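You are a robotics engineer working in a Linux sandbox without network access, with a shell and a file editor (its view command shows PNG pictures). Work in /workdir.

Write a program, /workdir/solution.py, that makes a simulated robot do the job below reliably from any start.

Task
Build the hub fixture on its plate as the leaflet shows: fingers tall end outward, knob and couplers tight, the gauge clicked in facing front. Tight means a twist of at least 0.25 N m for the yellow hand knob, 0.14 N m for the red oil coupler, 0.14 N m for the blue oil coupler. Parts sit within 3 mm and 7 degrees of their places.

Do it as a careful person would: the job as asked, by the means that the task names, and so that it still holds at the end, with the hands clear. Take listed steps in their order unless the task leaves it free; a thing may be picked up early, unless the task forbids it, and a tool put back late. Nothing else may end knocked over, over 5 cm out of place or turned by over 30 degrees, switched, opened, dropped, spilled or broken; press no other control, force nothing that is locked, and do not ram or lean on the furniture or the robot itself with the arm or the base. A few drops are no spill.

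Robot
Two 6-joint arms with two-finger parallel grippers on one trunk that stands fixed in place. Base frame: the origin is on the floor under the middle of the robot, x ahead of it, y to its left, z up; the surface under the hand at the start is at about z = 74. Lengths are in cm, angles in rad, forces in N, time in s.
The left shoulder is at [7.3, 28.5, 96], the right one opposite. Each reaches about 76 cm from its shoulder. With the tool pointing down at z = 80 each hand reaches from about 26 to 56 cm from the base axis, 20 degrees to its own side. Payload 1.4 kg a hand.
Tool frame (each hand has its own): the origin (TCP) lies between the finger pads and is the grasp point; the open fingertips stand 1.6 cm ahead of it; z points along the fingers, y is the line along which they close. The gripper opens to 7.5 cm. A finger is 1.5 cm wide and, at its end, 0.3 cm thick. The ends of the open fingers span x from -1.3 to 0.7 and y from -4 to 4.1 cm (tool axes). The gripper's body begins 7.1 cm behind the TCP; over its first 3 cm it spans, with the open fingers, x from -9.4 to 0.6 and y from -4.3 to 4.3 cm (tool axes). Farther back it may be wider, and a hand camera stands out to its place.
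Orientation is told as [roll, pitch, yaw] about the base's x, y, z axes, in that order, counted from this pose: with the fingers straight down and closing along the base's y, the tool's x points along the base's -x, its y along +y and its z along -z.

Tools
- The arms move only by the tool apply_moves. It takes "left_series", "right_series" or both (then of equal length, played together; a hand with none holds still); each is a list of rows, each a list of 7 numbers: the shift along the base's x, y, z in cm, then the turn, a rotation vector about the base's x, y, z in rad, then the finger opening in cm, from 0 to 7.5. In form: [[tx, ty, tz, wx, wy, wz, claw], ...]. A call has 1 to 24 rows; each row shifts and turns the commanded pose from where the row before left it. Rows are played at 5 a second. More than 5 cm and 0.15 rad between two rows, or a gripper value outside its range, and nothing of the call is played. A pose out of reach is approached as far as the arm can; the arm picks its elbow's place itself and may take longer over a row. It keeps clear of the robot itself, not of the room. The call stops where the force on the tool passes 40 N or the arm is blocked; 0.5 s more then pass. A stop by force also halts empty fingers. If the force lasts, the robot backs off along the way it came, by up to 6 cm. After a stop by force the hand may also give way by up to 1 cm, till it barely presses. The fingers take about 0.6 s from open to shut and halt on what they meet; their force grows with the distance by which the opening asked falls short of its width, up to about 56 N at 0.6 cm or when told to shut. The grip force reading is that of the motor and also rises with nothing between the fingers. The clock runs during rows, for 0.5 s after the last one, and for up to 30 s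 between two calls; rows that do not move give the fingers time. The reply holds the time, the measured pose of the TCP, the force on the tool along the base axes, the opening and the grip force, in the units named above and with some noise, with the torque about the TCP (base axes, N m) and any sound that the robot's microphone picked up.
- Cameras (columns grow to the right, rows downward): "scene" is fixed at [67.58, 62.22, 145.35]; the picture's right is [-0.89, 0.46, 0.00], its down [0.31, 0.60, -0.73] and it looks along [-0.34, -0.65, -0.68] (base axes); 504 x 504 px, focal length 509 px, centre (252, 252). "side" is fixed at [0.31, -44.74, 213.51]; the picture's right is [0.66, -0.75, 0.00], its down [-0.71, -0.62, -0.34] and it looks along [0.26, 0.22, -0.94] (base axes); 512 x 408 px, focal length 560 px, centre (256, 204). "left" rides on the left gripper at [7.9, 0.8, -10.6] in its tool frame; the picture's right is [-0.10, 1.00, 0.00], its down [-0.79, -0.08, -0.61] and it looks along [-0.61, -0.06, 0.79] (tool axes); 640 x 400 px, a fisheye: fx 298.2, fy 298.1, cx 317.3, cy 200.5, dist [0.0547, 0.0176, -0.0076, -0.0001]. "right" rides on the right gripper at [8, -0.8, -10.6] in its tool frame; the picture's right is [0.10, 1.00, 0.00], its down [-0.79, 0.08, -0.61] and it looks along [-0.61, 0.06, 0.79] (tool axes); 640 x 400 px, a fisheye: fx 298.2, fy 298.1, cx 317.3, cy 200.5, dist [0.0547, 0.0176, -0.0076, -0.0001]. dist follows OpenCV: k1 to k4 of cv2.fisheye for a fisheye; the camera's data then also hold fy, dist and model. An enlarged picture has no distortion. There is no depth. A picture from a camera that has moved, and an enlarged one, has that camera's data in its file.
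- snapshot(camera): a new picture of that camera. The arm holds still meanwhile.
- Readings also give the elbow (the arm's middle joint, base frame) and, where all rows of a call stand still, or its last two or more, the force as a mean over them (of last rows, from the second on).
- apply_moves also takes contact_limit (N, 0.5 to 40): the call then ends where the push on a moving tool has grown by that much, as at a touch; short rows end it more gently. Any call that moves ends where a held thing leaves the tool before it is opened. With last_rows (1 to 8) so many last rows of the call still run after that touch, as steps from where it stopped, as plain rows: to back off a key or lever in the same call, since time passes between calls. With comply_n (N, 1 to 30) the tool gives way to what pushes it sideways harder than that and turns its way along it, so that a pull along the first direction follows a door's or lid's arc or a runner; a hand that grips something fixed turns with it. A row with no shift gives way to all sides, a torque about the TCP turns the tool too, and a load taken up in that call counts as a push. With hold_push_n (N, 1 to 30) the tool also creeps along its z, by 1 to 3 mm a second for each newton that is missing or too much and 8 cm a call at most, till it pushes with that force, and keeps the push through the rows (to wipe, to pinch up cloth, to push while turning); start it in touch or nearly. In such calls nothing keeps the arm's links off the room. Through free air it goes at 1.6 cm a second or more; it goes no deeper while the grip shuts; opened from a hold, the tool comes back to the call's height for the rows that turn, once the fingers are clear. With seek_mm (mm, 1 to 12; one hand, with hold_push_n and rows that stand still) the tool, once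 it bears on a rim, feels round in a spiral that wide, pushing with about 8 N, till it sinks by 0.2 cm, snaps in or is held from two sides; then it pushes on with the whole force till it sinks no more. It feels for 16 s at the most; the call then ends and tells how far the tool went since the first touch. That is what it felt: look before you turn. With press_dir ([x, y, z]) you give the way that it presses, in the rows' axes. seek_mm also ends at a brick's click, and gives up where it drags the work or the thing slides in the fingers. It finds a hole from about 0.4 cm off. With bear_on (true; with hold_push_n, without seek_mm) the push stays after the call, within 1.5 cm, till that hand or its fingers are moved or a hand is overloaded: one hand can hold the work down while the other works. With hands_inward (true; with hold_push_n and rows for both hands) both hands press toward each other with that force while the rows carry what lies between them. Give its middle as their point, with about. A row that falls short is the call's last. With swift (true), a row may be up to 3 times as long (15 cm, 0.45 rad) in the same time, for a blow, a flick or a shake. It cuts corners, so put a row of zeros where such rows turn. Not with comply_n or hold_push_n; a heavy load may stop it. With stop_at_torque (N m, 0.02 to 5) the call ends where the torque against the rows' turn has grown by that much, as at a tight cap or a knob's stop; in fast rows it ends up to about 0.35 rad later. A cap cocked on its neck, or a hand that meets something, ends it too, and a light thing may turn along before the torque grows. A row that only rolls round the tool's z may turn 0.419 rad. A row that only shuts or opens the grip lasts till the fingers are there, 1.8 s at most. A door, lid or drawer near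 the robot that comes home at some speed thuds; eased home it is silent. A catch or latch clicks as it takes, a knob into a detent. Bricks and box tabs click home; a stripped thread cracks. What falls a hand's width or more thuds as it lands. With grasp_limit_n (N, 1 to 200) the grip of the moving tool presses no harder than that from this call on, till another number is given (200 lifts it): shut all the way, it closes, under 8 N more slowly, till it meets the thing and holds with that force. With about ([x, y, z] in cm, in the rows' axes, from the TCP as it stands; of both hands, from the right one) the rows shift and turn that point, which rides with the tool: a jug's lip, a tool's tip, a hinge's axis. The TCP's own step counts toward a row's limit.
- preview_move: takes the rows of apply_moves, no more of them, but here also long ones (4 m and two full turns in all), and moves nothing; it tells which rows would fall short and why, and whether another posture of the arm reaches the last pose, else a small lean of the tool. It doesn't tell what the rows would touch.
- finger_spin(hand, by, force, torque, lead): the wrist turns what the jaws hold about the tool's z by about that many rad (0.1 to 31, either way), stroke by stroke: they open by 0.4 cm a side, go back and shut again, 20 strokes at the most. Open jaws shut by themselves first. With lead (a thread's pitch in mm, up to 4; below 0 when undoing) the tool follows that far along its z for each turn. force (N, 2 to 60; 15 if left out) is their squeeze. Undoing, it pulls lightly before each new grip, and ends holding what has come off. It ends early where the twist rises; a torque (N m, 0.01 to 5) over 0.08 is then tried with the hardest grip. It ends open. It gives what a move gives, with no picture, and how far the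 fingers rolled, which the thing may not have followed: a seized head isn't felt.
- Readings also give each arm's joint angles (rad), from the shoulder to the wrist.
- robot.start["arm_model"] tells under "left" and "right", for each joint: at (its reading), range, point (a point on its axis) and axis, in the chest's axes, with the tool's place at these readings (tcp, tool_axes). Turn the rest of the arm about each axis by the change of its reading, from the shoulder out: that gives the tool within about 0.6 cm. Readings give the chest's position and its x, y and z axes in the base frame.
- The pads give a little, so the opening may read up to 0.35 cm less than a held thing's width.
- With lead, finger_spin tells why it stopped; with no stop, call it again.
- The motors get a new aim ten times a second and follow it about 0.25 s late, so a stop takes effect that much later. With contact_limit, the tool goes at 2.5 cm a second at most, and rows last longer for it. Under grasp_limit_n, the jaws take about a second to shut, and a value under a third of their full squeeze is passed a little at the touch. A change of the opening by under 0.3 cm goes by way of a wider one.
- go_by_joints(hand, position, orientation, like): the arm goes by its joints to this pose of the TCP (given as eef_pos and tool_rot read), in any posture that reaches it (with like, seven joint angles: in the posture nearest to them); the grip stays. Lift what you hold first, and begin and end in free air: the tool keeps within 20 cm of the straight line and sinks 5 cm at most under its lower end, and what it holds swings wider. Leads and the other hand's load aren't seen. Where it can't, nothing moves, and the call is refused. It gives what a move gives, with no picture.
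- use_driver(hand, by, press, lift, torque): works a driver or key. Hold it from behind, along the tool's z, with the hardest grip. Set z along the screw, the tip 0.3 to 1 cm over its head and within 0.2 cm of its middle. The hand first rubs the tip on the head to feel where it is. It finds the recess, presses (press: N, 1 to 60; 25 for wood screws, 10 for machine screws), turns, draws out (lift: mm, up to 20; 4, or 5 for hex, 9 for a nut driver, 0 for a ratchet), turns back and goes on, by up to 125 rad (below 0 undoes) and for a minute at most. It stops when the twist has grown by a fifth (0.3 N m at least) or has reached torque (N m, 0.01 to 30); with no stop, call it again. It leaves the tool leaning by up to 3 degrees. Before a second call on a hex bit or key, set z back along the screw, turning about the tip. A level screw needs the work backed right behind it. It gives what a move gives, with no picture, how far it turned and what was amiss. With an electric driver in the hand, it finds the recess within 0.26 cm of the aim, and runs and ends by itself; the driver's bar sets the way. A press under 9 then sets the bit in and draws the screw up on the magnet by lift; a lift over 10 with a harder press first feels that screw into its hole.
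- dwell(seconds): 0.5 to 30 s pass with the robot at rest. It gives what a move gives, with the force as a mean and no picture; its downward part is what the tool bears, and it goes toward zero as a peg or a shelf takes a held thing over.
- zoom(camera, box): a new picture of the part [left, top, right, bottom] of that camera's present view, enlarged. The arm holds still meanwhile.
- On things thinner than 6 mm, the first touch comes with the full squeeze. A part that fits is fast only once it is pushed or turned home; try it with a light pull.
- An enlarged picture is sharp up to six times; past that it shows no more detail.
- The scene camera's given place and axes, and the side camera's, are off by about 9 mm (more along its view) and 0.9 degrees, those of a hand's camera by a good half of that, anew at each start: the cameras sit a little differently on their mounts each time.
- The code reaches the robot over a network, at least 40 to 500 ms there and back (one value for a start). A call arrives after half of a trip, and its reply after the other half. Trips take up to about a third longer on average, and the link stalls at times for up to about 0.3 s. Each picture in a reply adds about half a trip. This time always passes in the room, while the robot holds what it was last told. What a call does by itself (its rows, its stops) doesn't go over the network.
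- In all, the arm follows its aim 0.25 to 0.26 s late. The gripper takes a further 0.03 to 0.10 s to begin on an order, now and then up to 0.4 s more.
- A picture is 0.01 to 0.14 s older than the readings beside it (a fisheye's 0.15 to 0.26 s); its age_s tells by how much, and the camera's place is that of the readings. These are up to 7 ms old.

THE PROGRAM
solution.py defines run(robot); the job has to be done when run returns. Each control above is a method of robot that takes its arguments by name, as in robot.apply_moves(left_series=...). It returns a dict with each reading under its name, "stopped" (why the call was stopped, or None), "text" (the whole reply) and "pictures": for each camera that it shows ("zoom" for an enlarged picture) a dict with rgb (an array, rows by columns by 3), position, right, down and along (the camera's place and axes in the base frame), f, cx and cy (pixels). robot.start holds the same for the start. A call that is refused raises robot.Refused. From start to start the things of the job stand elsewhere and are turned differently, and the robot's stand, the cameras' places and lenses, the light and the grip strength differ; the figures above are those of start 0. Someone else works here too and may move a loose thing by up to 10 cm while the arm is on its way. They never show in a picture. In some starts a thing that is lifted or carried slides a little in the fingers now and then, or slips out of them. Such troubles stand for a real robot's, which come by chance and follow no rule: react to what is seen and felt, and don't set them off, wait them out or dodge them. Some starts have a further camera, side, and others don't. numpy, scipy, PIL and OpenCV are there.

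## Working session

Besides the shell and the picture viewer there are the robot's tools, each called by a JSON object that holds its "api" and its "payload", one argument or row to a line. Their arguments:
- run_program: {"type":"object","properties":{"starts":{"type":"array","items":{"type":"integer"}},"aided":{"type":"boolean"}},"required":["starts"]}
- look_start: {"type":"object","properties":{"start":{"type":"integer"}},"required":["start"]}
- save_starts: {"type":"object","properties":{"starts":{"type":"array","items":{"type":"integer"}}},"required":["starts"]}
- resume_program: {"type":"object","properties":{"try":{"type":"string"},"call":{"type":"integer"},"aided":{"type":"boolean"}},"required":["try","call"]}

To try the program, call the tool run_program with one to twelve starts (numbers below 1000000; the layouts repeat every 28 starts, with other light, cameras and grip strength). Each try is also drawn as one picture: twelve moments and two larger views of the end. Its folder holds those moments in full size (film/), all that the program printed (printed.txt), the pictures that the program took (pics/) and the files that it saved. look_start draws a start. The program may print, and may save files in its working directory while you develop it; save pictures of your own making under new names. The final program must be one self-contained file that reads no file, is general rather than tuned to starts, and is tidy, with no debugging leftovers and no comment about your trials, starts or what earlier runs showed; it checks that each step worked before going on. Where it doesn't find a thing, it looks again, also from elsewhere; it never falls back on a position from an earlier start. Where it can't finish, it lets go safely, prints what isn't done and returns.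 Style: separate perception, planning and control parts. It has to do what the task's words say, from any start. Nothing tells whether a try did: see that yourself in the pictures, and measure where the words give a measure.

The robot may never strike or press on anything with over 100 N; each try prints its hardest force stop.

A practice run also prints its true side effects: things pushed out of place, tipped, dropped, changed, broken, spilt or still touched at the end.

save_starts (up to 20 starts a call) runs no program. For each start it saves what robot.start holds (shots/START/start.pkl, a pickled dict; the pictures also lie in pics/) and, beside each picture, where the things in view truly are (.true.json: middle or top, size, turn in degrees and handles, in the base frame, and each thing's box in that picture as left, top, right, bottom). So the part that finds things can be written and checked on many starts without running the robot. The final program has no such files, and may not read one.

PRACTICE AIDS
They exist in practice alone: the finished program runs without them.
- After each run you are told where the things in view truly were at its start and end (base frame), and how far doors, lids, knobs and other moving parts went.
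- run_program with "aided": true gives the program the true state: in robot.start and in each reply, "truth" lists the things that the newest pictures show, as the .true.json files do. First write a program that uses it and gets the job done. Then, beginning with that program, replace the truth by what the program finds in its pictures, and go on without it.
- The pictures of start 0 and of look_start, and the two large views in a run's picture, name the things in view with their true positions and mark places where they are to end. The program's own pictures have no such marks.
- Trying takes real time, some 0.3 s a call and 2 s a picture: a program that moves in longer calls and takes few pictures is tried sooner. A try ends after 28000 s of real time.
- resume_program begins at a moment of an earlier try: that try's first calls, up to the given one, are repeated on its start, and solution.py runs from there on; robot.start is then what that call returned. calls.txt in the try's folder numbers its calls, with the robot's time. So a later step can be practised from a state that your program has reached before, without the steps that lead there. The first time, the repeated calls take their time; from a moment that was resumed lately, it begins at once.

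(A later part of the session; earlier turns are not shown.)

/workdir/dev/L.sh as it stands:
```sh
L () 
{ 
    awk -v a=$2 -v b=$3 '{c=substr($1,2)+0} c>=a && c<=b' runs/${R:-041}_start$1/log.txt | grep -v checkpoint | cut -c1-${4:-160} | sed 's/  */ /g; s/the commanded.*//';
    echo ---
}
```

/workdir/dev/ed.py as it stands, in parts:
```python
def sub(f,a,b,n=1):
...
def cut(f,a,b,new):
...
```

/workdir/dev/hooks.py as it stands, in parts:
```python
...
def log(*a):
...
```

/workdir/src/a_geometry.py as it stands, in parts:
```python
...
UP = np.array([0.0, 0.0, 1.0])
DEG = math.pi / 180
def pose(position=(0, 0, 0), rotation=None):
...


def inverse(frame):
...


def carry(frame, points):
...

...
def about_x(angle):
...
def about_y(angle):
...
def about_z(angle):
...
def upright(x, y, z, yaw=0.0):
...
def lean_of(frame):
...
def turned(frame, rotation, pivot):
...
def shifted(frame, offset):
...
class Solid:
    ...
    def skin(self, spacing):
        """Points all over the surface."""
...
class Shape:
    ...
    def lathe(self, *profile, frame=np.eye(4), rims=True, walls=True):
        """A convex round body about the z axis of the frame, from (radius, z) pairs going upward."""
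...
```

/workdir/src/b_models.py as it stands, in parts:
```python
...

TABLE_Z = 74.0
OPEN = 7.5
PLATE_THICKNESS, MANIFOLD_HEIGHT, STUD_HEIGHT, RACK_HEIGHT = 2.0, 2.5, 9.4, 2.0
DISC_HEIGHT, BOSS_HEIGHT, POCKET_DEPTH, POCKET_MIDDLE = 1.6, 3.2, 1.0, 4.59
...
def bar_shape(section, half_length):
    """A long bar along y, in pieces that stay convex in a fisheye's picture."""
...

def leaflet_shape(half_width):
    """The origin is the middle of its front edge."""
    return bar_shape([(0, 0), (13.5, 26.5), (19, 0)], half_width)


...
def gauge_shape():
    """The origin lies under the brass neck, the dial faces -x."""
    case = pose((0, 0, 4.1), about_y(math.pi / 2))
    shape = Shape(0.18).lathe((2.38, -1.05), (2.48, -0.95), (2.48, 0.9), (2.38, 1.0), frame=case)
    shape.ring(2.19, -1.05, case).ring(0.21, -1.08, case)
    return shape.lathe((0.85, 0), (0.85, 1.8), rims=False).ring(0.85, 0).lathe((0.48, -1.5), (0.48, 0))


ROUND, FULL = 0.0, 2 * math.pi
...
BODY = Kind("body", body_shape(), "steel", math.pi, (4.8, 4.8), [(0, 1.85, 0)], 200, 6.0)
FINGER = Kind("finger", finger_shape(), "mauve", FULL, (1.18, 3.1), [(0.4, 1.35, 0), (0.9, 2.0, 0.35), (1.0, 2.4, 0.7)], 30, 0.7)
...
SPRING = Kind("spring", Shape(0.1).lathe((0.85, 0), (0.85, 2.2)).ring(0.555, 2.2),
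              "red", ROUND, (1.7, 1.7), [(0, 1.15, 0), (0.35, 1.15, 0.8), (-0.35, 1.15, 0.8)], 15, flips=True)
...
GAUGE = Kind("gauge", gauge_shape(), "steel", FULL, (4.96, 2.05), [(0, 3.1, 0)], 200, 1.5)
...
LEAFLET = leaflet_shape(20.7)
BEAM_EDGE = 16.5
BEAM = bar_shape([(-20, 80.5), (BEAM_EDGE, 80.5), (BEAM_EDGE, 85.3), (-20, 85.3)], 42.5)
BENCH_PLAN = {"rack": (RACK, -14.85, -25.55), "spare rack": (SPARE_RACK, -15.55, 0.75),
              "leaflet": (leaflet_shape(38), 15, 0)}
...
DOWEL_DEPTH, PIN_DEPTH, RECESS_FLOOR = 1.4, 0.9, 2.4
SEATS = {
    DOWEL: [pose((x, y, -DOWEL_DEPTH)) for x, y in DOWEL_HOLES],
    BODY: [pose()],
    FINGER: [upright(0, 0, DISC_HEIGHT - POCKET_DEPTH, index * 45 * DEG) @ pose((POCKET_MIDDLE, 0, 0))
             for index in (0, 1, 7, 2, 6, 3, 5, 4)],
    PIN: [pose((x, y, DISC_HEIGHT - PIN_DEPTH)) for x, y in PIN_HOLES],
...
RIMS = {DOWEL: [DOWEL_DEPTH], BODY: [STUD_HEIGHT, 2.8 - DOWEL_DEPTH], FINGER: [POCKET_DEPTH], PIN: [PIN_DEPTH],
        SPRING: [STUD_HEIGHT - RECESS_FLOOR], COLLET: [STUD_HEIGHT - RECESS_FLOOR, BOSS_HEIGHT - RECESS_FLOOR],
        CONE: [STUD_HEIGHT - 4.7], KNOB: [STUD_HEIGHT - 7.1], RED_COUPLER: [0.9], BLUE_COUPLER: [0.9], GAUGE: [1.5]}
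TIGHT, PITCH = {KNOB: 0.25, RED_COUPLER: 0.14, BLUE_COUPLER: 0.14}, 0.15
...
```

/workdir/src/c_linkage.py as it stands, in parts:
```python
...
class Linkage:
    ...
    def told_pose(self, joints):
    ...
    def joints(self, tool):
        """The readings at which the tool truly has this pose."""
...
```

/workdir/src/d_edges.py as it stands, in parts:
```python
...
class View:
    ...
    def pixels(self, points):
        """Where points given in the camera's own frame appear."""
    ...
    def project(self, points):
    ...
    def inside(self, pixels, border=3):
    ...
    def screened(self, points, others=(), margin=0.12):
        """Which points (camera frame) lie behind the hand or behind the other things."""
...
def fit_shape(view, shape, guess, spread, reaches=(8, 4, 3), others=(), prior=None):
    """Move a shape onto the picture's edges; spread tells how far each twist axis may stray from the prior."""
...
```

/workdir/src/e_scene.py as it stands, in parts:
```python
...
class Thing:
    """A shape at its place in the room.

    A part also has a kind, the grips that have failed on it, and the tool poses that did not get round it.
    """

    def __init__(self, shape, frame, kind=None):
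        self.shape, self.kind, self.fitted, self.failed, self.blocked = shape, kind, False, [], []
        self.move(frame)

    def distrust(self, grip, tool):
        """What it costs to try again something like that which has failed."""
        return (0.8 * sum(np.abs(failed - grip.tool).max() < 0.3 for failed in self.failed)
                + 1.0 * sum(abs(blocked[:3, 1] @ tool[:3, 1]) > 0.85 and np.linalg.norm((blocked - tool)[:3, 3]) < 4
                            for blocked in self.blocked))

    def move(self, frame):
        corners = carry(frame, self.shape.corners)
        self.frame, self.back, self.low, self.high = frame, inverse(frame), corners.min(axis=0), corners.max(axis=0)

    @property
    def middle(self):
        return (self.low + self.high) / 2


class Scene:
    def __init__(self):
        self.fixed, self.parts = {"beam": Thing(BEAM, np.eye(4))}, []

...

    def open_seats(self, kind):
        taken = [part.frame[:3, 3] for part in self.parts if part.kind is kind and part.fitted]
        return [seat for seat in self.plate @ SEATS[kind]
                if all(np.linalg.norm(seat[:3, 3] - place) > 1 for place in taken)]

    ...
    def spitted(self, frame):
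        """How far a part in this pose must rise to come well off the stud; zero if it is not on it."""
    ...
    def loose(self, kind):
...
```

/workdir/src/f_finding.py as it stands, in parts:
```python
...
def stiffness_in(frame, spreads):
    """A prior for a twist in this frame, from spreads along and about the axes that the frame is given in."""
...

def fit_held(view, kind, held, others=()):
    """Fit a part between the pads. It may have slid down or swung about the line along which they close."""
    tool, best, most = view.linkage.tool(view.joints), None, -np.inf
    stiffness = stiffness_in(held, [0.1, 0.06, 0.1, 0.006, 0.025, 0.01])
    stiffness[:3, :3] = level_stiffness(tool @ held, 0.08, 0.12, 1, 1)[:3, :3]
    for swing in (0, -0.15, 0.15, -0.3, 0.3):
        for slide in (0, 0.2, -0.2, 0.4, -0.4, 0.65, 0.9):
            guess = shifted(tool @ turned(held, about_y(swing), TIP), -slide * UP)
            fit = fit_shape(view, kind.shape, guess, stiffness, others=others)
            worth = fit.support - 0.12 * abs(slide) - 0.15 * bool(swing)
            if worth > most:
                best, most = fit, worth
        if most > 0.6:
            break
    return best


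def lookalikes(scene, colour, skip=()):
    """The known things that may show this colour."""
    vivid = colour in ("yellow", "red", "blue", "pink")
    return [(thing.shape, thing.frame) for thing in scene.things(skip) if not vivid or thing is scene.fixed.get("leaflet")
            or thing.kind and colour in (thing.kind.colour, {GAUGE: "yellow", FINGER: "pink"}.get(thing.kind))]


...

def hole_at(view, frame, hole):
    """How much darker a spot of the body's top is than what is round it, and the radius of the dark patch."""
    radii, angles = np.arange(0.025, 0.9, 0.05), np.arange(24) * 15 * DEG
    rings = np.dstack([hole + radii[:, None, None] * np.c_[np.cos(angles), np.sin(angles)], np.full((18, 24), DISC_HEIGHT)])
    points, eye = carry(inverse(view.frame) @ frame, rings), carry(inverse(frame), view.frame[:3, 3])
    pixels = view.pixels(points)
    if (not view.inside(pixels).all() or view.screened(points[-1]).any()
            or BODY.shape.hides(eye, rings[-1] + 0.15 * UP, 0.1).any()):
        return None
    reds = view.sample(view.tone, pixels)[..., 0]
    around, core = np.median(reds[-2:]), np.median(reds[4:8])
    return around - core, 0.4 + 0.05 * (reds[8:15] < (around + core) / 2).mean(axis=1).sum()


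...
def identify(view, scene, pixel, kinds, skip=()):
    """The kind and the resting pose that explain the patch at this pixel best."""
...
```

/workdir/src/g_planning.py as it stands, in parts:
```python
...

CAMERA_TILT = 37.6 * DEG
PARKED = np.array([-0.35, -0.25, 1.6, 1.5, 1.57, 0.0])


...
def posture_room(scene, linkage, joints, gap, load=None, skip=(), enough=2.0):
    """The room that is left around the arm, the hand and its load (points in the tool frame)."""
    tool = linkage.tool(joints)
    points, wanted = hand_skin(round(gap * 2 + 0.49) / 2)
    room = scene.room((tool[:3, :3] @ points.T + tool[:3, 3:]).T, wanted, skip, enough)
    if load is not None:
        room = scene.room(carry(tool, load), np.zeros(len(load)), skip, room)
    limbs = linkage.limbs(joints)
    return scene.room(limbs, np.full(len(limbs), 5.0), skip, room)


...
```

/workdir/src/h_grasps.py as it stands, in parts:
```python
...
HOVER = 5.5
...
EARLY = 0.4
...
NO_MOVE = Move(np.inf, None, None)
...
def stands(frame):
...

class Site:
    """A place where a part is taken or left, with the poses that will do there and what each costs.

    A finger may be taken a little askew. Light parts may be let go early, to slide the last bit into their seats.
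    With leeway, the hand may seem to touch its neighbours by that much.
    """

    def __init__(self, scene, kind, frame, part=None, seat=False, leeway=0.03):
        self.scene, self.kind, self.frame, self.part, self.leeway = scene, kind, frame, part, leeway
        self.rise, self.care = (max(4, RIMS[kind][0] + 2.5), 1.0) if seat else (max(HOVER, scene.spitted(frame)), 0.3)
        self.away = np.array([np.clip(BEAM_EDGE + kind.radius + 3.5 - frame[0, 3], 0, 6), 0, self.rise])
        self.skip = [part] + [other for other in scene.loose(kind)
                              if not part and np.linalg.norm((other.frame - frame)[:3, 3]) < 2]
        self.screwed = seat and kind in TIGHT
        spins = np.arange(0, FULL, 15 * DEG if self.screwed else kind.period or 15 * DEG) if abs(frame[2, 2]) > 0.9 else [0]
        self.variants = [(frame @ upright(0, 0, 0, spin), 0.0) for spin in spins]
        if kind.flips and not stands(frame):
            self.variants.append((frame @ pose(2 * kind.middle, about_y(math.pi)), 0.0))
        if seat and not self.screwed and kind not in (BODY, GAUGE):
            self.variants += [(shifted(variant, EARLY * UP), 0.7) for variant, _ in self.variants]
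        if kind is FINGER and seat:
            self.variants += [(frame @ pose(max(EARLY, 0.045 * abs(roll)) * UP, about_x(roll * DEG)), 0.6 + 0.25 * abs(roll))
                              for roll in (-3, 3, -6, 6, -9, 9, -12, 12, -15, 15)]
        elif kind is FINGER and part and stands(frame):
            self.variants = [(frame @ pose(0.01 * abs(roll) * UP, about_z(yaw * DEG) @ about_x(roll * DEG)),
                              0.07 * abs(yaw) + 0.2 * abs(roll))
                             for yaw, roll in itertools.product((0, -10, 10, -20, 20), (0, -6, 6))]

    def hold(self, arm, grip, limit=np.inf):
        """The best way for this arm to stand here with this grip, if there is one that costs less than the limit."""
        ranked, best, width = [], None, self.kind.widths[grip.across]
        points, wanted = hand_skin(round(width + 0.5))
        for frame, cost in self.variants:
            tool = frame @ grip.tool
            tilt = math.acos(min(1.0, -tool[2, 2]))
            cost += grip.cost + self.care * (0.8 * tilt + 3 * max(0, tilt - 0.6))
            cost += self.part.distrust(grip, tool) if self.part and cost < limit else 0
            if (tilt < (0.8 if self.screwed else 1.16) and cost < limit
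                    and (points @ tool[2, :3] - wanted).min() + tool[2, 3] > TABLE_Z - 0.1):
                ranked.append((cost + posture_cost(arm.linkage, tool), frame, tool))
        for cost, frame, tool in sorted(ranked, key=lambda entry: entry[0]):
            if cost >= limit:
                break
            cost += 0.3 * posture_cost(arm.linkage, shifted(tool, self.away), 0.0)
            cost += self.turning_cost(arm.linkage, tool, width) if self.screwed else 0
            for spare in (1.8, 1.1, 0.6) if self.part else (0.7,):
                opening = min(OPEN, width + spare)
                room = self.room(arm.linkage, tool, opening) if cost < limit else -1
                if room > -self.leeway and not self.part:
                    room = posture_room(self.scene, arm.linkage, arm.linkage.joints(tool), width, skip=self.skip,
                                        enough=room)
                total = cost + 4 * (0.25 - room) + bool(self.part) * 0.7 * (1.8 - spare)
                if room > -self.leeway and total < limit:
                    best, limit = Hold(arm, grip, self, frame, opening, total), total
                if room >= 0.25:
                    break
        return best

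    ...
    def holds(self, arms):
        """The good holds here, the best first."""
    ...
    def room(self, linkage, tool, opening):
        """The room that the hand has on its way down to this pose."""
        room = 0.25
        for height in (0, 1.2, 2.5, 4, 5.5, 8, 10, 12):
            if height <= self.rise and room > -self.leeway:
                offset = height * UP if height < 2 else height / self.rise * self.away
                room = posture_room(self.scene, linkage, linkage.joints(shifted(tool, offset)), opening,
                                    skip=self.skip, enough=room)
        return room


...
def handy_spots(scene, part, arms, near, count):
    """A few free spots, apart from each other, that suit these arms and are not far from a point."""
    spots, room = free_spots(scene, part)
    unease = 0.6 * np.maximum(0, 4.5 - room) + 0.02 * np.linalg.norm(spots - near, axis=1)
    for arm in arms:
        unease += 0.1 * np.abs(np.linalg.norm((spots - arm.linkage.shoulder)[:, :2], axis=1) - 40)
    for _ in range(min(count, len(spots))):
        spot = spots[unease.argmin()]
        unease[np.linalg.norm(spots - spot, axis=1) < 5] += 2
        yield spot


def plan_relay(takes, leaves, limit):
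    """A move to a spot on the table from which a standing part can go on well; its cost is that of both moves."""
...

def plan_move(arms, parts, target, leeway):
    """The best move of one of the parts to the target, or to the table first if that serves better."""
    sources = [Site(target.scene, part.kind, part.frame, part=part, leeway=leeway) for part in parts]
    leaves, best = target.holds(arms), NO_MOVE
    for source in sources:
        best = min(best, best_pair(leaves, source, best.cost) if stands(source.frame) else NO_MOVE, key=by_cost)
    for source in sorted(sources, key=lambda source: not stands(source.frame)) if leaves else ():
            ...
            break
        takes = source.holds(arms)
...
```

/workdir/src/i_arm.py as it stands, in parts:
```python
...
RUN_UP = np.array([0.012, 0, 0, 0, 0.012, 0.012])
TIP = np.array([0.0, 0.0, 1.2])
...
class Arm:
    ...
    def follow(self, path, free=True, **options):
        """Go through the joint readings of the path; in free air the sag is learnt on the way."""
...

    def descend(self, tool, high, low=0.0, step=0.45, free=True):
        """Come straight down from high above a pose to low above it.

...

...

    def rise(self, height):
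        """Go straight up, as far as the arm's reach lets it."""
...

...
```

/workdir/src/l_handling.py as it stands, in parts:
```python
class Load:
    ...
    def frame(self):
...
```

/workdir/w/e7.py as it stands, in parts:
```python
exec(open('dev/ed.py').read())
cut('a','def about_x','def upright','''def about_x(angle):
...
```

```bash
cd /workdir/w; cat > p10.py <<'EOF'
import pickle,numpy as np
np.set_printoptions(precision=2,suppress=True,linewidth=200)
R=pickle.load(open('p9.pkl','rb'));C=pickle.load(open('heldcases.pkl','rb'))
for x,c in zip(R,C):
    if abs(x[-2])>0.33 or len(c['dabs'])>4: print(x[0],x[1],x[2],'tilt',x[3],'sup %.2f->%.2f/%.2f'%(x[4],x[7],x[10]),'deep %.2f/%.2f'%(x[8],x[11]),'ez old %.2f taken %.2f new %.2f'%(x[5],x[6],x[12]),'dabs',len(c['dabs']))
EOF
python p10.py
```

```text
body 33 130 tilt 32.0 sup 0.74->0.75/0.76 deep 0.53/0.54 ez old nan taken nan new nan dabs 0
body 33 145 tilt 32.0 sup 0.57->0.74/0.75 deep 0.63/0.63 ez old -0.19 taken 0.27 new -0.19 dabs 2
finger 33 164 tilt 0.0 sup 0.76->0.88/0.96 deep 0.41/0.46 ez old nan taken nan new nan dabs 0
finger 33 252 tilt 0.0 sup 0.68->0.73/0.81 deep 0.15/0.51 ez old nan taken nan new nan dabs 0
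finger 33 267 tilt 20.0 sup 1.00->1.00/1.00 deep 0.05/0.06 ez old 0.46 taken 0.64 new 0.58 dabs 6
finger 33 355 tilt 20.0 sup 0.99->1.00/1.00 deep 0.20/0.24 ez old 0.43 taken 0.82 new 0.58 dabs 5
finger 33 386 tilt 0.0 sup 0.72->0.79/0.78 deep 0.43/0.46 ez old nan taken nan new nan dabs 0
finger 33 420 tilt 8.0 sup 0.70->0.84/0.83 deep 0.44/0.50 ez old nan taken nan new nan dabs 0
finger 33 458 tilt 24.0 sup 0.83->0.86/0.90 deep 0.28/0.36 ez old nan taken nan new nan dabs 0
finger 33 474 tilt 24.0 sup 0.74->0.79/0.78 deep 0.24/0.34 ez old nan taken nan new nan dabs 12
finger 33 528 tilt 16.0 sup 0.71->0.82/0.97 deep 0.19/0.41 ez old 0.14 taken 0.15 new -0.14 dabs 2
finger 33 574 tilt 24.0 sup 0.78->0.70/0.73 deep 0.21/0.25 ez old nan taken nan new nan dabs 12
finger 33 632 tilt 24.0 sup 0.80->0.81/0.90 deep 0.21/0.41 ez old -0.03 taken 0.20 new -0.13 dabs 1
pin 33 651 tilt 38.0 sup 0.71->0.77/0.76 deep 0.19/0.22 ez old 0.23 taken 0.38 new 0.20 dabs 8
collet 33 745 tilt 32.0 sup 0.87->0.91/0.92 deep 0.43/0.45 ez old -0.02 taken 0.30 new -0.04 dabs 2
knob 33 780 tilt 32.0 sup 0.74->0.88/0.89 deep 0.38/0.43 ez old nan taken nan new nan dabs 2
dowel 49 87 tilt 38.0 sup 0.68->0.71/0.79 deep 0.30/0.41 ez old 0.12 taken 0.22 new 0.02 dabs 10
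pin 49 517 tilt 42.0 sup 0.61->0.73/0.73 deep 0.37/0.51 ez old 0.28 taken 0.49 new 0.22 dabs 5
spring 57 354 tilt 8.0 sup 0.82->0.87/0.89 deep 0.28/0.34 ez old -0.12 taken 0.05 new -0.25 dabs 1
collet 57 370 tilt 24.0 sup 0.83->0.90/0.91 deep -0.36/-0.37 ez old -0.09 taken -0.36 new -0.08 dabs 2
finger 60 227 tilt 8.0 sup 0.82->0.85/0.87 deep 0.33/0.37 ez old nan taken nan new nan dabs 0
finger 60 303 tilt 0.0 sup 0.82->0.82/0.84 deep 0.27/0.35 ez old nan taken nan new nan dabs 0
finger 60 317 tilt 28.0 sup 0.48->0.57/0.60 deep 0.60/-0.50 ez old 0.06 taken 0.08 new 0.57 dabs 1
finger 60 431 tilt 29.0 sup 0.84->0.84/0.91 deep 0.14/0.39 ez old 0.36 taken 0.41 new 0.12 dabs 1
spring 60 487 tilt 29.0 sup 0.64->0.88/0.89 deep 0.35/0.39 ez old 0.18 taken 0.05 new -0.13 dabs 2
finger 63 158 tilt 24.0 sup 0.81->0.88/0.91 deep 0.28/0.33 ez old 0.12 taken 0.17 new -0.04 dabs 5
body 65 138 tilt 35.0 sup 0.70->0.70/0.70 deep -0.03/-0.03 ez old -0.09 taken -0.05 new -0.08 dabs 6
finger 65 212 tilt 29.56 sup 0.86->0.86/0.85 deep 0.04/0.05 ez old 0.08 taken 0.07 new 0.06 dabs 5
finger 65 315 tilt 35.0 sup 0.68->0.72/0.88 deep 0.13/0.39 ez old 0.33 taken 0.05 new -0.02 dabs 2
finger 65 386 tilt 24.0 sup 0.79->0.80/0.80 deep -0.02/-0.01 ez old nan taken nan new nan dabs 12
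pin 65 468 tilt 50.0 sup 0.67->0.72/0.71 deep 0.05/-0.05 ez old nan taken nan new nan dabs 12
pin 65 525 tilt 55.0 sup 0.53->0.68/0.69 deep 0.41/0.47 ez old 0.02 taken 0.01 new -0.08 dabs 1
dowel 69 112 tilt 42.0 sup 0.78->0.89/0.97 deep -0.32/-0.38 ez old -0.00 taken 0.02 new 0.19 dabs 4
body 69 158 tilt 35.0 sup 0.70->0.72/0.73 deep 0.33/0.33 ez old -0.10 taken 0.05 new -0.10 dabs 2
finger 69 307 tilt 20.85 sup 0.77->0.86/0.90 deep -0.05/0.04 ez old nan taken nan new nan dabs 12
finger 69 366 tilt 9.0 sup 0.74->0.81/0.86 deep 0.15/0.20 ez old nan taken nan new nan dabs 12
finger 69 425 tilt 9.0 sup 0.86->0.82/0.86 deep 0.09/0.39 ez old 0.03 taken 0.44 new 0.07 dabs 1
finger 69 501 tilt 24.0 sup 0.83->0.82/0.87 deep -0.01/0.06 ez old 0.26 taken 0.05 new 0.14 dabs 7
pin 69 611 tilt 42.0 sup 0.70->0.77/0.73 deep 0.21/0.31 ez old -0.06 taken 0.07 new -0.10 dabs 5
finger 72 139 tilt 8.0 sup 0.88->0.91/0.93 deep 0.30/0.34 ez old -0.10 taken 0.09 new -0.19 dabs 1
finger 72 292 tilt 8.0 sup 0.83->0.85/0.85 deep 0.28/0.35 ez old nan taken nan new nan dabs 0
spring 72 386 tilt 16.0 sup 0.72->0.94/0.94 deep 0.38/0.45 ez old 0.02 taken 0.09 new -0.24 dabs 1
finger 75 215 tilt 29.3 sup 1.00->1.00/1.00 deep -0.08/-0.10 ez old 0.40 taken 0.24 new 0.33 dabs 5
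finger 75 264 tilt 28.15 sup 0.84->0.84/0.90 deep -0.31/-0.45 ez old 0.10 taken -0.22 new 0.22 dabs 1
finger 75 366 tilt 29.0 sup 0.85->0.88/0.90 deep -0.20/-0.23 ez old -0.14 taken -0.23 new -0.04 dabs 6
pin 75 400 tilt 46.0 sup 0.65->0.55/0.57 deep -0.03/0.73 ez old nan taken nan new nan dabs 0
collet 75 483 tilt 35.0 sup 0.86->0.86/0.86 deep 0.16/0.17 ez old -0.07 taken 0.14 new -0.04 dabs 13
body 81 136 tilt 38.0 sup 0.54->0.71/0.70 deep 0.50/0.50 ez old -0.10 taken 0.05 new -0.10 dabs 2
finger 81 239 tilt 35.0 sup 0.77->0.80/0.94 deep 0.15/0.39 ez old 0.04 taken 0.11 new -0.03 dabs 3
finger 81 308 tilt 24.0 sup 0.69->0.71/0.88 deep 0.17/0.39 ez old 0.14 taken 0.23 new 0.02 dabs 2
```

```bash
cd /workdir; source dev/L.sh; L 75 866 884; L 75 945 970; grep -h -B3 "^\[[0-9]*\] click" runs/041*/log.txt | cut -c1-150 | sed 's/  */ /g'
```

```text
[866] base 0.63 616 [ 0.023 0.055 0.105 -0.003 0.002 0.002]
[866] seated blue coupler 0.64 203 [-0.002 0.008 0.072 0.006 -0.013 -0. ]
[866] == plan gauge 1.09 right 6.76 tilt 38.00 0 up 0.00 roll 0.00 direct [ 43.645 -33.449 76. ] 0.00
[868] other 0.6846487 0.67752963 0.02
[868] refind gauge 0.6846487 [-0.053 -0.135 0.013 -0. 0. 0.044]
[870] at grasp [ 0.038 0.128 -0.143] [0.044 0.388 0.195]
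[871] gripped gauge 4.87 53.10
[873] held 0.81 346 [-0.206 -0.034 0.016] [ 0.601 -0.419 -0.368] 4.87
[876] held 0.87 356 [-0.02 -0.022 0.003] [ 0.358 0.096 -0.067] 4.87
[876] base 0.61 251 [ 0.017 -0.021 0.111 -0.003 0.001 0. ]
[877] dab 1.50 [0. 0.] [ 0.112 0.029 -0.469] [-0.007 -0.127 -0.018] [-0.7, -0.7, 3.1]
[880] after [ 0.634 0.052 0.039 -0.001 -0.03 -0. ] [1.1, -0.6, 2.4]
[882] stopped: apply_moves stopped in row 2 (right hand): the arm was blocked; 
[882] !! stopped in row 2 (right hand): the arm was blocked; 
---
[945] == plan gauge 3.44 right 6.76 tilt 61.00 0 up 0.00 roll 0.00 direct [ 40.654 -51.989 75.5 ] 0.00
[947] other 0.48062143 0.45815325 0.11
[947] refind gauge 0.48062143 [-0.121 -0.02 -0.035 -0.002 0.001 -0.01 ]
[949] at grasp [ 0.163 -0.078 -0.096] [0.131 0.001 0.108]
[950] gripped gauge 4.82 52.90
[952] held 0.86 278 [ 0.028 -0.035 -0.241] [ 0.027 -0.386 -0.139] 4.82
[955] held 0.83 278 [ 0.037 -0.012 0.004] [ 0.054 -0.348 -0.2 ] 4.82
[955] base 0.62 215 [-0.187 -0.034 0.126 -0.002 0.004 0.004]
[956] dab 1.50 [0. 0.] [ 0.108 0.042 -0.703] [-0.045 0.33 -0.02 ] [0.3, -0.8, -0.6]
[957] after [ 0.186 -0.023 -0.066 -0.002 0.001 -0.002] [-1.0, -1.4, 2.5]
[958] heard: snap
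[960] click 7 1 -0.38 0.03 [4.2, 2.4, -6.0]
[964] base 0.62 217 [-0.196 -0.071 0.148 -0.001 0.006 0.004]
[964] seated gauge 0.91 230 [ 0.025 -0.017 -0.089 -0.008 0.013 -0.004]
---
[1015] stir 1.50 [-0. 0.] [-0.098 0.085 -0.535] [ 0.107 -0.331 -0.196] [1.3, -0.1, -1.2]
[1016] after [-0.069 0.029 0.071 -0.002 -0.004 -0.001] [-2.2, -1.6, 2.1]
[1017] heard: snap
[1019] click 7 1 -0.25 0.21 [-2.9, -0.5, -3.7]
--
[612] dab 1.50 [0. 0.] [-0.095 -0.02 -0.446] [ 0.213 -0.066 0.228] [1.4, -0.2, -0.6]
[613] heard: snap
[613] after [-0.118 -0.037 0.114 -0.001 -0.001 0.004] [1.2, 0.4, 2.6]
[616] click 7 1 0.02 0.19 [-2.8, 0.5, -2.5]
--
[612] dab 1.50 [0. 0.] [-0.089 -0.044 -0.434] [ 0.284 -0.081 0.055] [1.1, 0.0, 1.7]
[613] after [-0.038 0.021 0.126 0.005 -0.001 0.001] [0.7, -1.4, 4.2]
[614] heard: snap
[616] click 7 1 -0.06 0.18 [-5.1, -1.2, -5.4]
--
[766] dab 1.50 [0. 0.] [ 0.049 -0.057 -0.468] [-0.098 -0.027 0.057] [0.6, -0.8, -0.4]
[767] heard: snap
[767] after [ 0.045 -0.031 -0.062 -0.001 -0.002 0.002] [-1.5, -0.2, -0.5]
[770] click 7 1 -0.21 0.14 [-2.9, -0.7, -4.7]
--
[616] dab 1.50 [0. 0.] [ 0.052 0.178 -0.602] [ 0.116 -0.244 0.053] [0.6, 1.4, 0.5]
[617] after [ 0.021 0.18 -0.044 0.002 -0.004 -0.001] [0.5, 0.2, 4.4]
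[618] heard: snap
[620] click 7 1 -0.23 0.08 [1.7, 1.8, -5.8]
--
[880] dab 1.50 [-0. 0.] [-0. -0.035 -0.434] [ 0.306 -0.328 -0.09 ] [-5.9, -0.7, 0.4]
[883] heard: snap
[883] after [-0.106 0.034 0.018 0. -0.003 0.015] [-3.8, -0.2, 2.3]
[886] click 7 1 -0.19 0.18 [0.8, -0.6, -1.8]
--
[956] dab 1.50 [0. 0.] [ 0.108 0.042 -0.703] [-0.045 0.33 -0.02 ] [0.3, -0.8, -0.6]
[957] after [ 0.186 -0.023 -0.066 -0.002 0.001 -0.002] [-1.0, -1.4, 2.5]
[958] heard: snap
[960] click 7 1 -0.38 0.03 [4.2, 2.4, -6.0]
--
[942] dab 1.50 [ 0.006 -0.07 ] [-0.072 0.002 -0.527] [-0.104 0.019 -0.104] [0.2, -0.7, 0.6]
[943] after [-0.084 0.001 0.063 -0.002 0.004 -0.002] [0.8, 0.3, 3.8]
[944] heard: snap
[946] click 7 1 -0.15 0.14 [3.9, 0.9, -5.5]
```

```bash
cd /workdir; source dev/L.sh; L 75 883 945; L 75 475 525 | cut -c1-130
```

```text
[885] held 0.66 341 [-0.236 -0.009 0.16 ] [ 0.086 2.979 -0.242] 4.87
[888] held 0.85 333 [-0.168 0.091 -0.039] [ 0.072 2.721 -0.368] 4.87
[889] set down [ 0.32 -0.256 -0.003] [-0.6, 0.1, 3.2]
[893] == plan gauge 1.88 right 6.76 tilt 38.00 0 up 0.00 roll 0.00 direct [ 40.49 -51.974 75.5 ] 0.00
[895] other 0.7194907 0.7244232 0.12
[895] refind gauge 0.7194907 [-0.036 0.073 0.094 -0.001 0.002 -0.027]
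[897] at grasp [ 0.043 -0.009 -0.006] [ 0.075 0.26 -0.061]
[898] gripped gauge 4.87 52.80
[900] held 0.83 342 [-0.043 -0.03 -0.103] [ 0.356 -0.315 -0.575] 4.87
[903] held 0.80 347 [-0.026 -0.045 -0.1 ] [ 0.313 -0.326 -0.665] 4.87
[903] base 0.62 278 [ 0.009 -0.022 0.128 -0.002 0.002 -0. ]
[904] dab 1.50 [0. 0.] [-0.023 0.012 -0.573] [-0.003 0.333 0.019] [0.3, -0.4, 1.7]
[906] after [ 0.461 -0.016 -0.021 -0. -0.021 -0.004] [-2.0, 0.0, 0.5]
[908] stopped: apply_moves stopped in row 2 (right hand): the arm was blocked; 
[908] !! stopped in row 2 (right hand): the arm was blocked; 
[911] held 0.72 334 [-0.257 -0.038 0.04 ] [ 0.225 2.477 -0.678] 4.87
[914] held 0.83 329 [-0.121 0.052 -0.041] [ 0.091 2.332 -0.485] 4.87
[915] set down [ 0.441 -0.373 -0.031] [-0.3, -1.3, 1.9]
[919] == plan gauge 2.68 right 6.76 tilt 38.00 0 up 0.00 roll 0.00 direct [ 40.583 -52.096 75.5 ] 0.00
[921] other 0.56533784 0.6736816 0.15
[921] refind gauge 0.6736816 [ 0.031 0.021 0.099 -0.002 0.002 -0.013]
[923] at grasp [ 0.069 -0.007 0.004] [ 0.202 0.036 -0.101]
[924] gripped gauge 4.88 53.60
[926] held 0.84 343 [-0.031 -0.029 -0.086] [ 0.185 -0.296 -0.324] 4.88
[929] held 0.81 351 [-0.013 -0.048 -0.084] [ 0.276 -0.395 -0.433] 4.88
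[929] base 0.62 276 [ 0.013 -0.009 0.108 -0.002 0.002 0. ]
[930] dab 1.50 [0. 0.] [ 0.043 0.002 -0.431] [ 0.095 -0.156 0.176] [0.6, -0.5, 1.9]
[932] after [ 0.74 0.006 0.189 0.004 -0.035 -0.004] [0.1, 0.1, -0.8]
[934] stopped: apply_moves stopped in row 3 (right hand): the arm was blocked; 
[934] !! stopped in row 3 (right hand): the arm was blocked; 
[937] held 0.63 343 [-0.165 -0.045 0.078] [ 0.193 1.635 -0.461] 4.86
[940] held 0.82 329 [-0.175 0.079 -0.054] [ 0.127 2.827 -0.57 ] 4.86
[941] set down [ 0.48 -0.287 0.001] [-1.4, 0.2, 1.7]
[945] == plan gauge 3.44 right 6.76 tilt 61.00 0 up 0.00 roll 0.00 direct [ 40.654 -51.989 75.5 ] 0.00
---
[475] base 0.59 791 [-0.104 -0.221 -0.091 0. -0.006 -0.001]
[475] seated spring 0.67 73 [ 0.016 0.014 0.026 -0.005 0.003 -0. ]
[475] == plan collet 1.07 right 6.40 tilt 35.00 0 up 0.00 roll 0.00 direct [39.288 -1.595 73.984] 0.12
[478] other 0.5518528 0.5400716 0.12
[478] refind collet 0.5518528 [-0.005 0.045 -0.04 0.001 -0.002 -0. ]
[480] at grasp [ 0.068 -0.05 0.045] [-0.105 0.036 -0.087]
[481] gripped collet 4.53 26.50
[483] held 0.86 191 [ 0.032 0.022 -0.18 ] [ 0.025 1.346 -0.049] 4.53
[486] held 0.84 191 [ 0.011 0.012 -0.004] [-0.023 -0.055 0.047] 4.53
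[486] base 0.69 1133 [ 0.093 0.178 0.052 -0.001 0.003 0.007]
[487] dab 7.00 [0. 0.] [-0.001 0.074 -0.329] [ 0.108 -0.468 0.008] [0.5, 0.7, -2.4]
[488] stir 7.00 [0. 0.] [ 0.01 0.245 -0.34 ] [ 0.197 -0.531 0.192] [3.7, 1.6, -1.6]
[489] dab 7.00 [-0. 0.] [-0.12 0.064 -0.538] [-0.097 -0.104 0.061] [1.5, -0.6, -2.4]
[491] dab 0.80 [0. 0.] [0.339 0.368 1.245] [-0.016 -1.752 0.132] [-0.5, -0.6, 6.0]
[495] held 0.75 191 [-0.049 -0.012 -0.011] [-0.152 1.586 0.309] 4.53
[495] base 0.70 1147 [ 0.074 0.191 0.082 -0.001 0.003 0.006]
[496] dab 7.00 [-0.119 -0.021] [-0.055 0.05 -0.277] [-0.183 -0.368 -0.063] [4.1, 2.1, -1.9]
[497] stir 7.00 [-0.119 -0.021] [-0.191 0.181 -0.314] [ 0.037 -0.557 0.002] [2.3, 0.5, -3.2]
[498] dab 7.00 [ 0.118 -0.075] [0.103 0.158 0.143] [-0.308 -0.702 0.155] [1.1, -0.3, -1.8]
[499] stir 7.00 [ 0.118 -0.075] [-0.076 0.029 -0.401] [ 0.011 -0.269 0.024] [1.1, 0.3, -3.2]
[500] dab 7.00 [-0.041 0.151] [0.028 0.137 0.054] [-0.19 -0.428 0.111] [0.7, -0.4, -2.1]
[501] stir 7.00 [-0.041 0.151] [-0.22 0.198 -0.49 ] [ 0.051 -0.384 0.116] [0.8, 0.3, -3.9]
[503] dab 0.80 [-0.119 -0.021] [-0.032 0.033 0.382] [-0.321 -0.843 -0.076] [0.5, -0.2, -2.3]
[504] stir 0.80 [-0.119 -0.021] [-0.061 0.104 0.173] [-0.06 -1.031 0.086] [3.5, 1.2, -3.3]
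[505] dab 0.80 [ 0.118 -0.075] [ 0.028 -0.052 0.399] [-0.224 -0.735 0.114] [-1.8, -1.3, -1.8]
[506] stir 0.80 [ 0.118 -0.075] [ 0.04 0.073 -0.047] [ 0.1 -0.757 0.195] [0.5, 0.8, -2.7]
[507] dab 0.80 [-0.041 0.151] [-0.02 0.047 0.155] [-0.307 -0.672 -0.077] [0.9, 1.1, -1.7]
[508] stir 0.80 [-0.041 0.151] [-0.038 0.156 0.124] [-0.303 -0.673 -0.137] [1.6, -0.5, -3.6]
[509] dab 0.80 [-0.079 -0.152] [-0.058 -0.082 0.229] [-0.313 -0.728 -0.134] [-2.7, -1.6, -1.5]
[510] stir 0.80 [-0.079 -0.152] [-0.097 0.028 0.177] [-0.025 -1.149 0.008] [4.6, 1.0, -3.2]
[514] held 0.74 191 [ 0.009 0.018 -0.038] [ 0.034 1.001 -0.069] 4.53
[514] base 0.64 1114 [ 0.02 0.206 -0.035 -0.003 0.001 0.004]
[515] dab 7.00 [0.174 0.064] [ 0.158 0.08 -0.822] [0.095 0.048 0.176] [0.1, 0.9, -2.0]
[517] dab 0.80 [0.174 0.064] [ 0.229 0.122 -0.05 ] [-0.065 -0.145 0.011] [-0.4, -1.4, -0.7]
[518] stir 0.80 [0.174 0.064] [ 0.247 0.161 -0.013] [-0.03 -0.774 0.028] [0.7, 0.1, -2.1]
[519] dab 0.80 [-0.183 0.075] [ 0.098 -0.023 -0.339] [-0.36 -0.795 -0.166] [-0.6, 0.1, -2.1]
[520] stir 0.80 [-0.183 0.075] [ 0.096 0.005 -0.594] [-0.564 -1.002 -0.369] [1.9, 0.6, -3.7]
[521] after [ 0.121 -0.34 -0.071 -0.01 -0.012 -0.011] [-3.8, -2.6, -1.2]
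[525] base 0.67 533 [ 0.17 -0.103 -0.052 -0. -0.002 0. ]
[525] seated collet 0.76 149 [ 0.03 0.018 -0.009 0.002 0.004 0. ]
[525] == plan cone 1.74 right 5.60 tilt 35.00 0 up 0.40 roll 0.00 direct [40.527 14.802 73.953] 0.14
---
```

```bash
cd /workdir; cp -r src w/src_ctx9; cat dev/ed.py; python - <<'EOF'
exec(open('dev/ed.py').read())
# ---- models
sub('b','.lathe((0.48, -1.5), (0.48, 0))','.lathe((0.48, -1.2), (0.48, 0))')
sub('b','GAUGE: [1.5]}','GAUGE: [1.2]}')
sub('b','COLLET: [STUD_HEIGHT - RECESS_FLOOR, BOSS_HEIGHT - RECESS_FLOOR],','COLLET: [STUD_HEIGHT - RECESS_FLOOR, SPRING.height, BOSS_HEIGHT - RECESS_FLOOR],')
sub('b','''def leaflet_shape(half_width):''','''def stand_shape():
    """The robot's own beam with the two shoulders on it, in the base frame."""
    shape = bar_shape([(-20, 80.5), (STAND_EDGE, 80.5), (STAND_EDGE, 86), (-20, 86)], 42.5)
    for y in (-30, 30):
        shape.lathe((5.8, 86), (5.8, 104), frame=pose((6, y, 0)))
    return shape


def leaflet_shape(half_width):''')
sub('b','''BEAM_EDGE = 16.5
BEAM = bar_shape([(-20, 80.5), (BEAM_EDGE, 80.5), (BEAM_EDGE, 85.3), (-20, 85.3)], 42.5)
''','''STAND = stand_shape()
''')
sub('b','TABLE_Z = 74.0\n','TABLE_Z, STAND_EDGE = 74.0, 16.0\n')
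for f in 'efklm':
    import glob
    p=glob.glob(f'src/{f}_*.py')[0];s=open(p).read().replace('"beam"','"stand"').replace('Thing(BEAM,','Thing(STAND,');open(p,'w').write(s)
# ---- planning
sub('g','''    room = scene.room((tool[:3, :3] @ points.T + tool[:3, 3:]).T, wanted, skip, enough)
''','''    room = scene.room((tool[:3, :3] @ points.T + tool[:3, 3:]).T, wanted, skip, enough)
    if tool[0, 3] < STAND_EDGE + 18:
        told = linkage.told_pose(joints)
        room = STAND.room(told[:3, :3] @ points.T + told[:3, 3:], np.full(len(points), SELF_MARGIN), room)
''')
sub('g','''CAMERA_TILT = 37.6 * DEG
''','''CAMERA_TILT = 37.6 * DEG
SELF_MARGIN = 0.6
''')
sub('g','''    """The room that is left around the arm, the hand and its load (points in the tool frame)."""''','''    """The room that is left around the arm, the hand and its load (points in the tool frame).

    The robot also keeps a margin to its own stand, and goes by its readings for that.
    """''')
cut('h','class Site:','    def hold(self, arm, grip','''class Site:
    """A place where a part is taken or left, with the poses that will do there and what each costs.

    A finger may be taken a little askew. Light parts may be let go early, to slide the last bit into their seats.
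    A bold hand may seem to brush its neighbours, and may tip a slim part sideways as it takes it.
    """

    def __init__(self, scene, kind, frame, part=None, seat=False, bold=False):
        self.scene, self.kind, self.frame, self.part = scene, kind, frame, part
        self.leeway = (0.15 if seat else 0.3) if bold else 0.03
        self.rise, self.care = (max(4, RIMS[kind][0] + 2.5), 1.0) if seat else (max(HOVER, scene.spitted(frame)), 0.3)
        self.skip = [part] + [other for other in scene.loose(kind)
                              if not part and np.linalg.norm((other.frame - frame)[:3, 3]) < 2]
        self.screwed = seat and kind in TIGHT
        spins = np.arange(0, FULL, 15 * DEG if self.screwed else kind.period or 15 * DEG) if abs(frame[2, 2]) > 0.9 else [0]
        self.variants = [(frame @ upright(0, 0, 0, spin), 0.0) for spin in spins]
        if kind.flips and not stands(frame):
            self.variants.append((frame @ pose(2 * kind.middle, about_y(math.pi)), 0.0))
        if seat and not self.screwed and kind not in (BODY, GAUGE):
            self.variants += [(shifted(variant, EARLY * UP), 0.7) for variant, _ in self.variants]
        if kind is FINGER and seat:
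            self.variants += [(frame @ pose(max(EARLY, 0.045 * abs(roll)) * UP, about_x(roll * DEG)), 0.6 + 0.25 * abs(roll))
                              for roll in (-3, 3, -6, 6, -9, 9, -12, 12, -15, 15)]
        elif kind is FINGER and part and stands(frame):
            self.variants = [(frame @ pose(0.01 * abs(roll) * UP, about_z(yaw * DEG) @ about_x(roll * DEG)),
                              0.07 * abs(yaw) + 0.2 * abs(roll))
                             for yaw, roll in itertools.product((0, -10, 10, -20, 20), (0, -6, 6))]
        if bold and part and stands(frame) and kind.widths[0] < 2:
            self.variants += [(variant @ turned(pose(0.01 * abs(roll) * UP), about_x(roll * DEG), 0.75 * kind.height * UP),
                               cost + 0.1 * abs(roll)) for variant, cost in self.variants if cost < 1
                              for roll in (-12, 12, -22, 22)]

    def way(self, tool):
        """The hand's way off the site for each cm of height: out from under the stand as far as the pads' plane allows."""
        out = np.array([np.clip(STAND_EDGE + self.kind.radius + 4 - self.frame[0, 3], 0, 6) / self.rise, 0, 0])
        return UP + (out - (out @ tool[:3, 1]) * tool[:3, 1]) * (1, 1, 0)

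''')
sub('h','shifted(tool, self.away), 0.0)','shifted(tool, self.rise * self.way(tool)), 0.0)')
sub('h','''        room = 0.25
        for height in (0, 1.2, 2.5, 4, 5.5, 8, 10, 12):
            if height <= self.rise and room > -self.leeway:
                offset = height * UP if height < 2 else height / self.rise * self.away
                room = posture_room(self.scene, linkage, linkage.joints(shifted(tool, offset)), opening,''','''        room, way = 0.25, self.way(tool)
        for height in (0, 1.2, 2.5, 4, 5.5, 8, 10, 12):
            if height <= self.rise and room > -self.leeway:
                room = posture_room(self.scene, linkage, linkage.joints(shifted(tool, height * way)), opening,''')
sub('h','''def plan_move(arms, parts, target, leeway):''','''def plan_move(arms, parts, target, bold):''')
sub('h','part=part, leeway=leeway) for part','part=part, bold=bold) for part')
sub('h','''    """A few free spots, apart from each other, that suit these arms and are not far from a point."""''','''    """A few free spots, apart from each other and new to the part, that suit these arms and are not far from a point."""''')
sub('h','''    for arm in arms:
        unease +=''','''    for landing in part.landings:
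        unease += 0.8 * (np.linalg.norm((spots - landing)[:, :2], axis=1) < 7)
    for arm in arms:
        unease +=''')
open('src/h_grasps.py','a').write('''def plan_rescue(arms, scene, part):
    """A move to a handier spot for a part that the grown fixture would hem in, or else no move."""
    def best_holds(scene, bold):
        return Site(scene, part.kind, part.frame, part=part, bold=bold).holds(arms)

    if (not stands(part.frame) or np.linalg.norm((part.frame - scene.plate)[:2, 3]) > 17
            or best_holds(scene.grown(part.kind), False)):
        return NO_MOVE
    takes = best_holds(scene, False) or best_holds(scene, True)
    leaves = Site(scene, part.kind, scene.open_seats(part.kind)[-1], seat=True).holds(arms)
    return plan_relay(takes, leaves, np.inf) if takes and leaves else NO_MOVE


''')
sub('e','''    def open_seats(self, kind):''','''    def grown(self, last):
        """The fixed things, and the fixture as it will be when all parts up to this kind are in."""
        scene, kinds = Scene(), list(SEATS)
        scene.fixed = self.fixed
        scene.parts = [Thing(kind.shape, seat) for kind in kinds[:kinds.index(last) + 1] for seat in self.plate @ SEATS[kind]]
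        return scene

    def open_seats(self, kind):''')
sub('e','''    A part also has a kind, the grips that have failed on it, and the tool poses that did not get round it.
    """

    def __init__(self, shape, frame, kind=None):
        self.shape, self.kind, self.fitted, self.failed, self.blocked = shape, kind, False, [], []
''','''    A part also has a kind and a history: whether it has just been confirmed from above, the grips that have failed
    on it, the tool poses that did not get round it, and the spots where it was put down.
    """

    def __init__(self, shape, frame, kind=None):
        self.shape, self.kind, self.fitted, self.confirmed = shape, kind, False, False
        self.failed, self.blocked, self.landings = [], [], []
''')
# ---- arm
cut('i','    def descend(','    def rise(','''    def descend(self, tool, high, low=0.0, step=0.45, free=True, way=UP):
        """Come down in a straight line from high above a pose to low above it.

        The joints that stand still on the way down are first run up to their places from one side.
        """
        def above(height):
            return self.linkage.joints(shifted(tool, height * way))

        lift = max(0.0, min(0.7, tool[2, 3] + high - self.tool[2, 3]))
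        path = [self.linkage.joints(shifted(self.tool, lift * way))]
        path += [above(high) - share * RUN_UP for share in (1, 0.5, 0)]
        path += [above(height) for height in np.linspace(high, low, 1 + math.ceil((high - low) / step))[1:]]
        self.follow(path, free=free)

''')
# ---- finding
cut('f','def fit_held(','def lookalikes(','''def shown_share(view, kind, frame, others):
    """How much of a part's upper half neither the hand nor the other things hide."""
    points = carry(inverse(view.frame) @ frame, kind.skin[kind.skin[:, 2] >= kind.middle[2]])
    return np.mean(view.inside(view.pixels(points)) & ~view.screened(points, others, 0.0))


def fit_held(view, kind, held, ray, others=()):
    """Fit a part between the pads.

    It may sit farther along the ray on which it was seen, have slid down, or have swung about the line of closing.
    """
    tool, best, most = view.linkage.tool(view.joints), None, -np.inf
    stiffness = stiffness_in(held, [1, 1, 1, 0.006, 0.025, 0.01])
    doubts = np.vstack([0.06 * np.eye(3), 0.1 * (tool @ held)[2, :3], 0.35 * ray @ held[:3, :3]])
    stiffness[:3, :3] = np.linalg.inv(doubts.T @ doubts)
    starts = [(0, deep) for deep in (0, 0.35, -0.35, 0.7)] + [(slide, 0) for slide in (0.2, -0.2, 0.4, -0.4, 0.65, 0.9)]
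    for swing in (0, -0.15, 0.15, -0.3, 0.3):
        for slide, deep in starts:
            prior = shifted(tool @ turned(held, about_y(swing), TIP), -slide * UP)
            fit = fit_shape(view, kind.shape, shifted(prior, deep * tool[:3, :3] @ ray), stiffness, others=others, prior=prior)
            worth = fit.support - 0.12 * abs(slide) - 0.1 * abs(deep) - 0.15 * bool(swing)
            if worth > most:
                best, most = fit, worth
        if most > 0.6:
            break
    return best


''')
sub('f','''def hole_at(view, frame, hole):''','''def match_anew(view, scene, part, match):
    """This match of a known part, or a clearly better one that finds it turned or fallen."""
    if match.score > 0.78:
        return match
    other = identify(view, scene, view.project(part.middle), [part.kind], [part])
    log("  other", match.score, other.score, lean_of(other.frame) / DEG if other.kind else 0)  #D
    return other if other.score > match.score + (0.02 if rests_alike(other, part) else 0.08) else match


def rests_alike(match, part):
    return match.kind is not None and match.frame[2, :3] @ part.frame[2, :3] > 0.95


def hole_at(view, frame, hole):''')
EOF
grep -n "SPRING.height\|^RIMS" src/b_models.py
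```

```text
def sub(f,a,b,n=1):
    import glob
    f=glob.glob('/workdir/src/'+f+'_*.py')[0] if len(f)==1 else f
    s=open(f).read();assert s.count(a)>=1,(f,a);assert n==0 or s.count(a)==1,('many',f,a);open(f,'w').write(s.replace(a,b))
def cut(f,a,b,new):
    import glob
    f=glob.glob('/workdir/src/'+f+'_*.py')[0] if len(f)==1 else f
    s=open(f).read();assert s.count(a)==1,(f,a,s.count(a));i=s.index(a);j=s.index(b,i+len(a)) if b else len(s);open(f,'w').write(s[:i]+new+s[j:])
246:RIMS = {DOWEL: [DOWEL_DEPTH], BODY: [STUD_HEIGHT, 2.8 - DOWEL_DEPTH], FINGER: [POCKET_DEPTH], PIN: [PIN_DEPTH],
247:        SPRING: [STUD_HEIGHT - RECESS_FLOOR], COLLET: [STUD_HEIGHT - RECESS_FLOOR, SPRING.height, BOSS_HEIGHT - RECESS_FLOOR],
```

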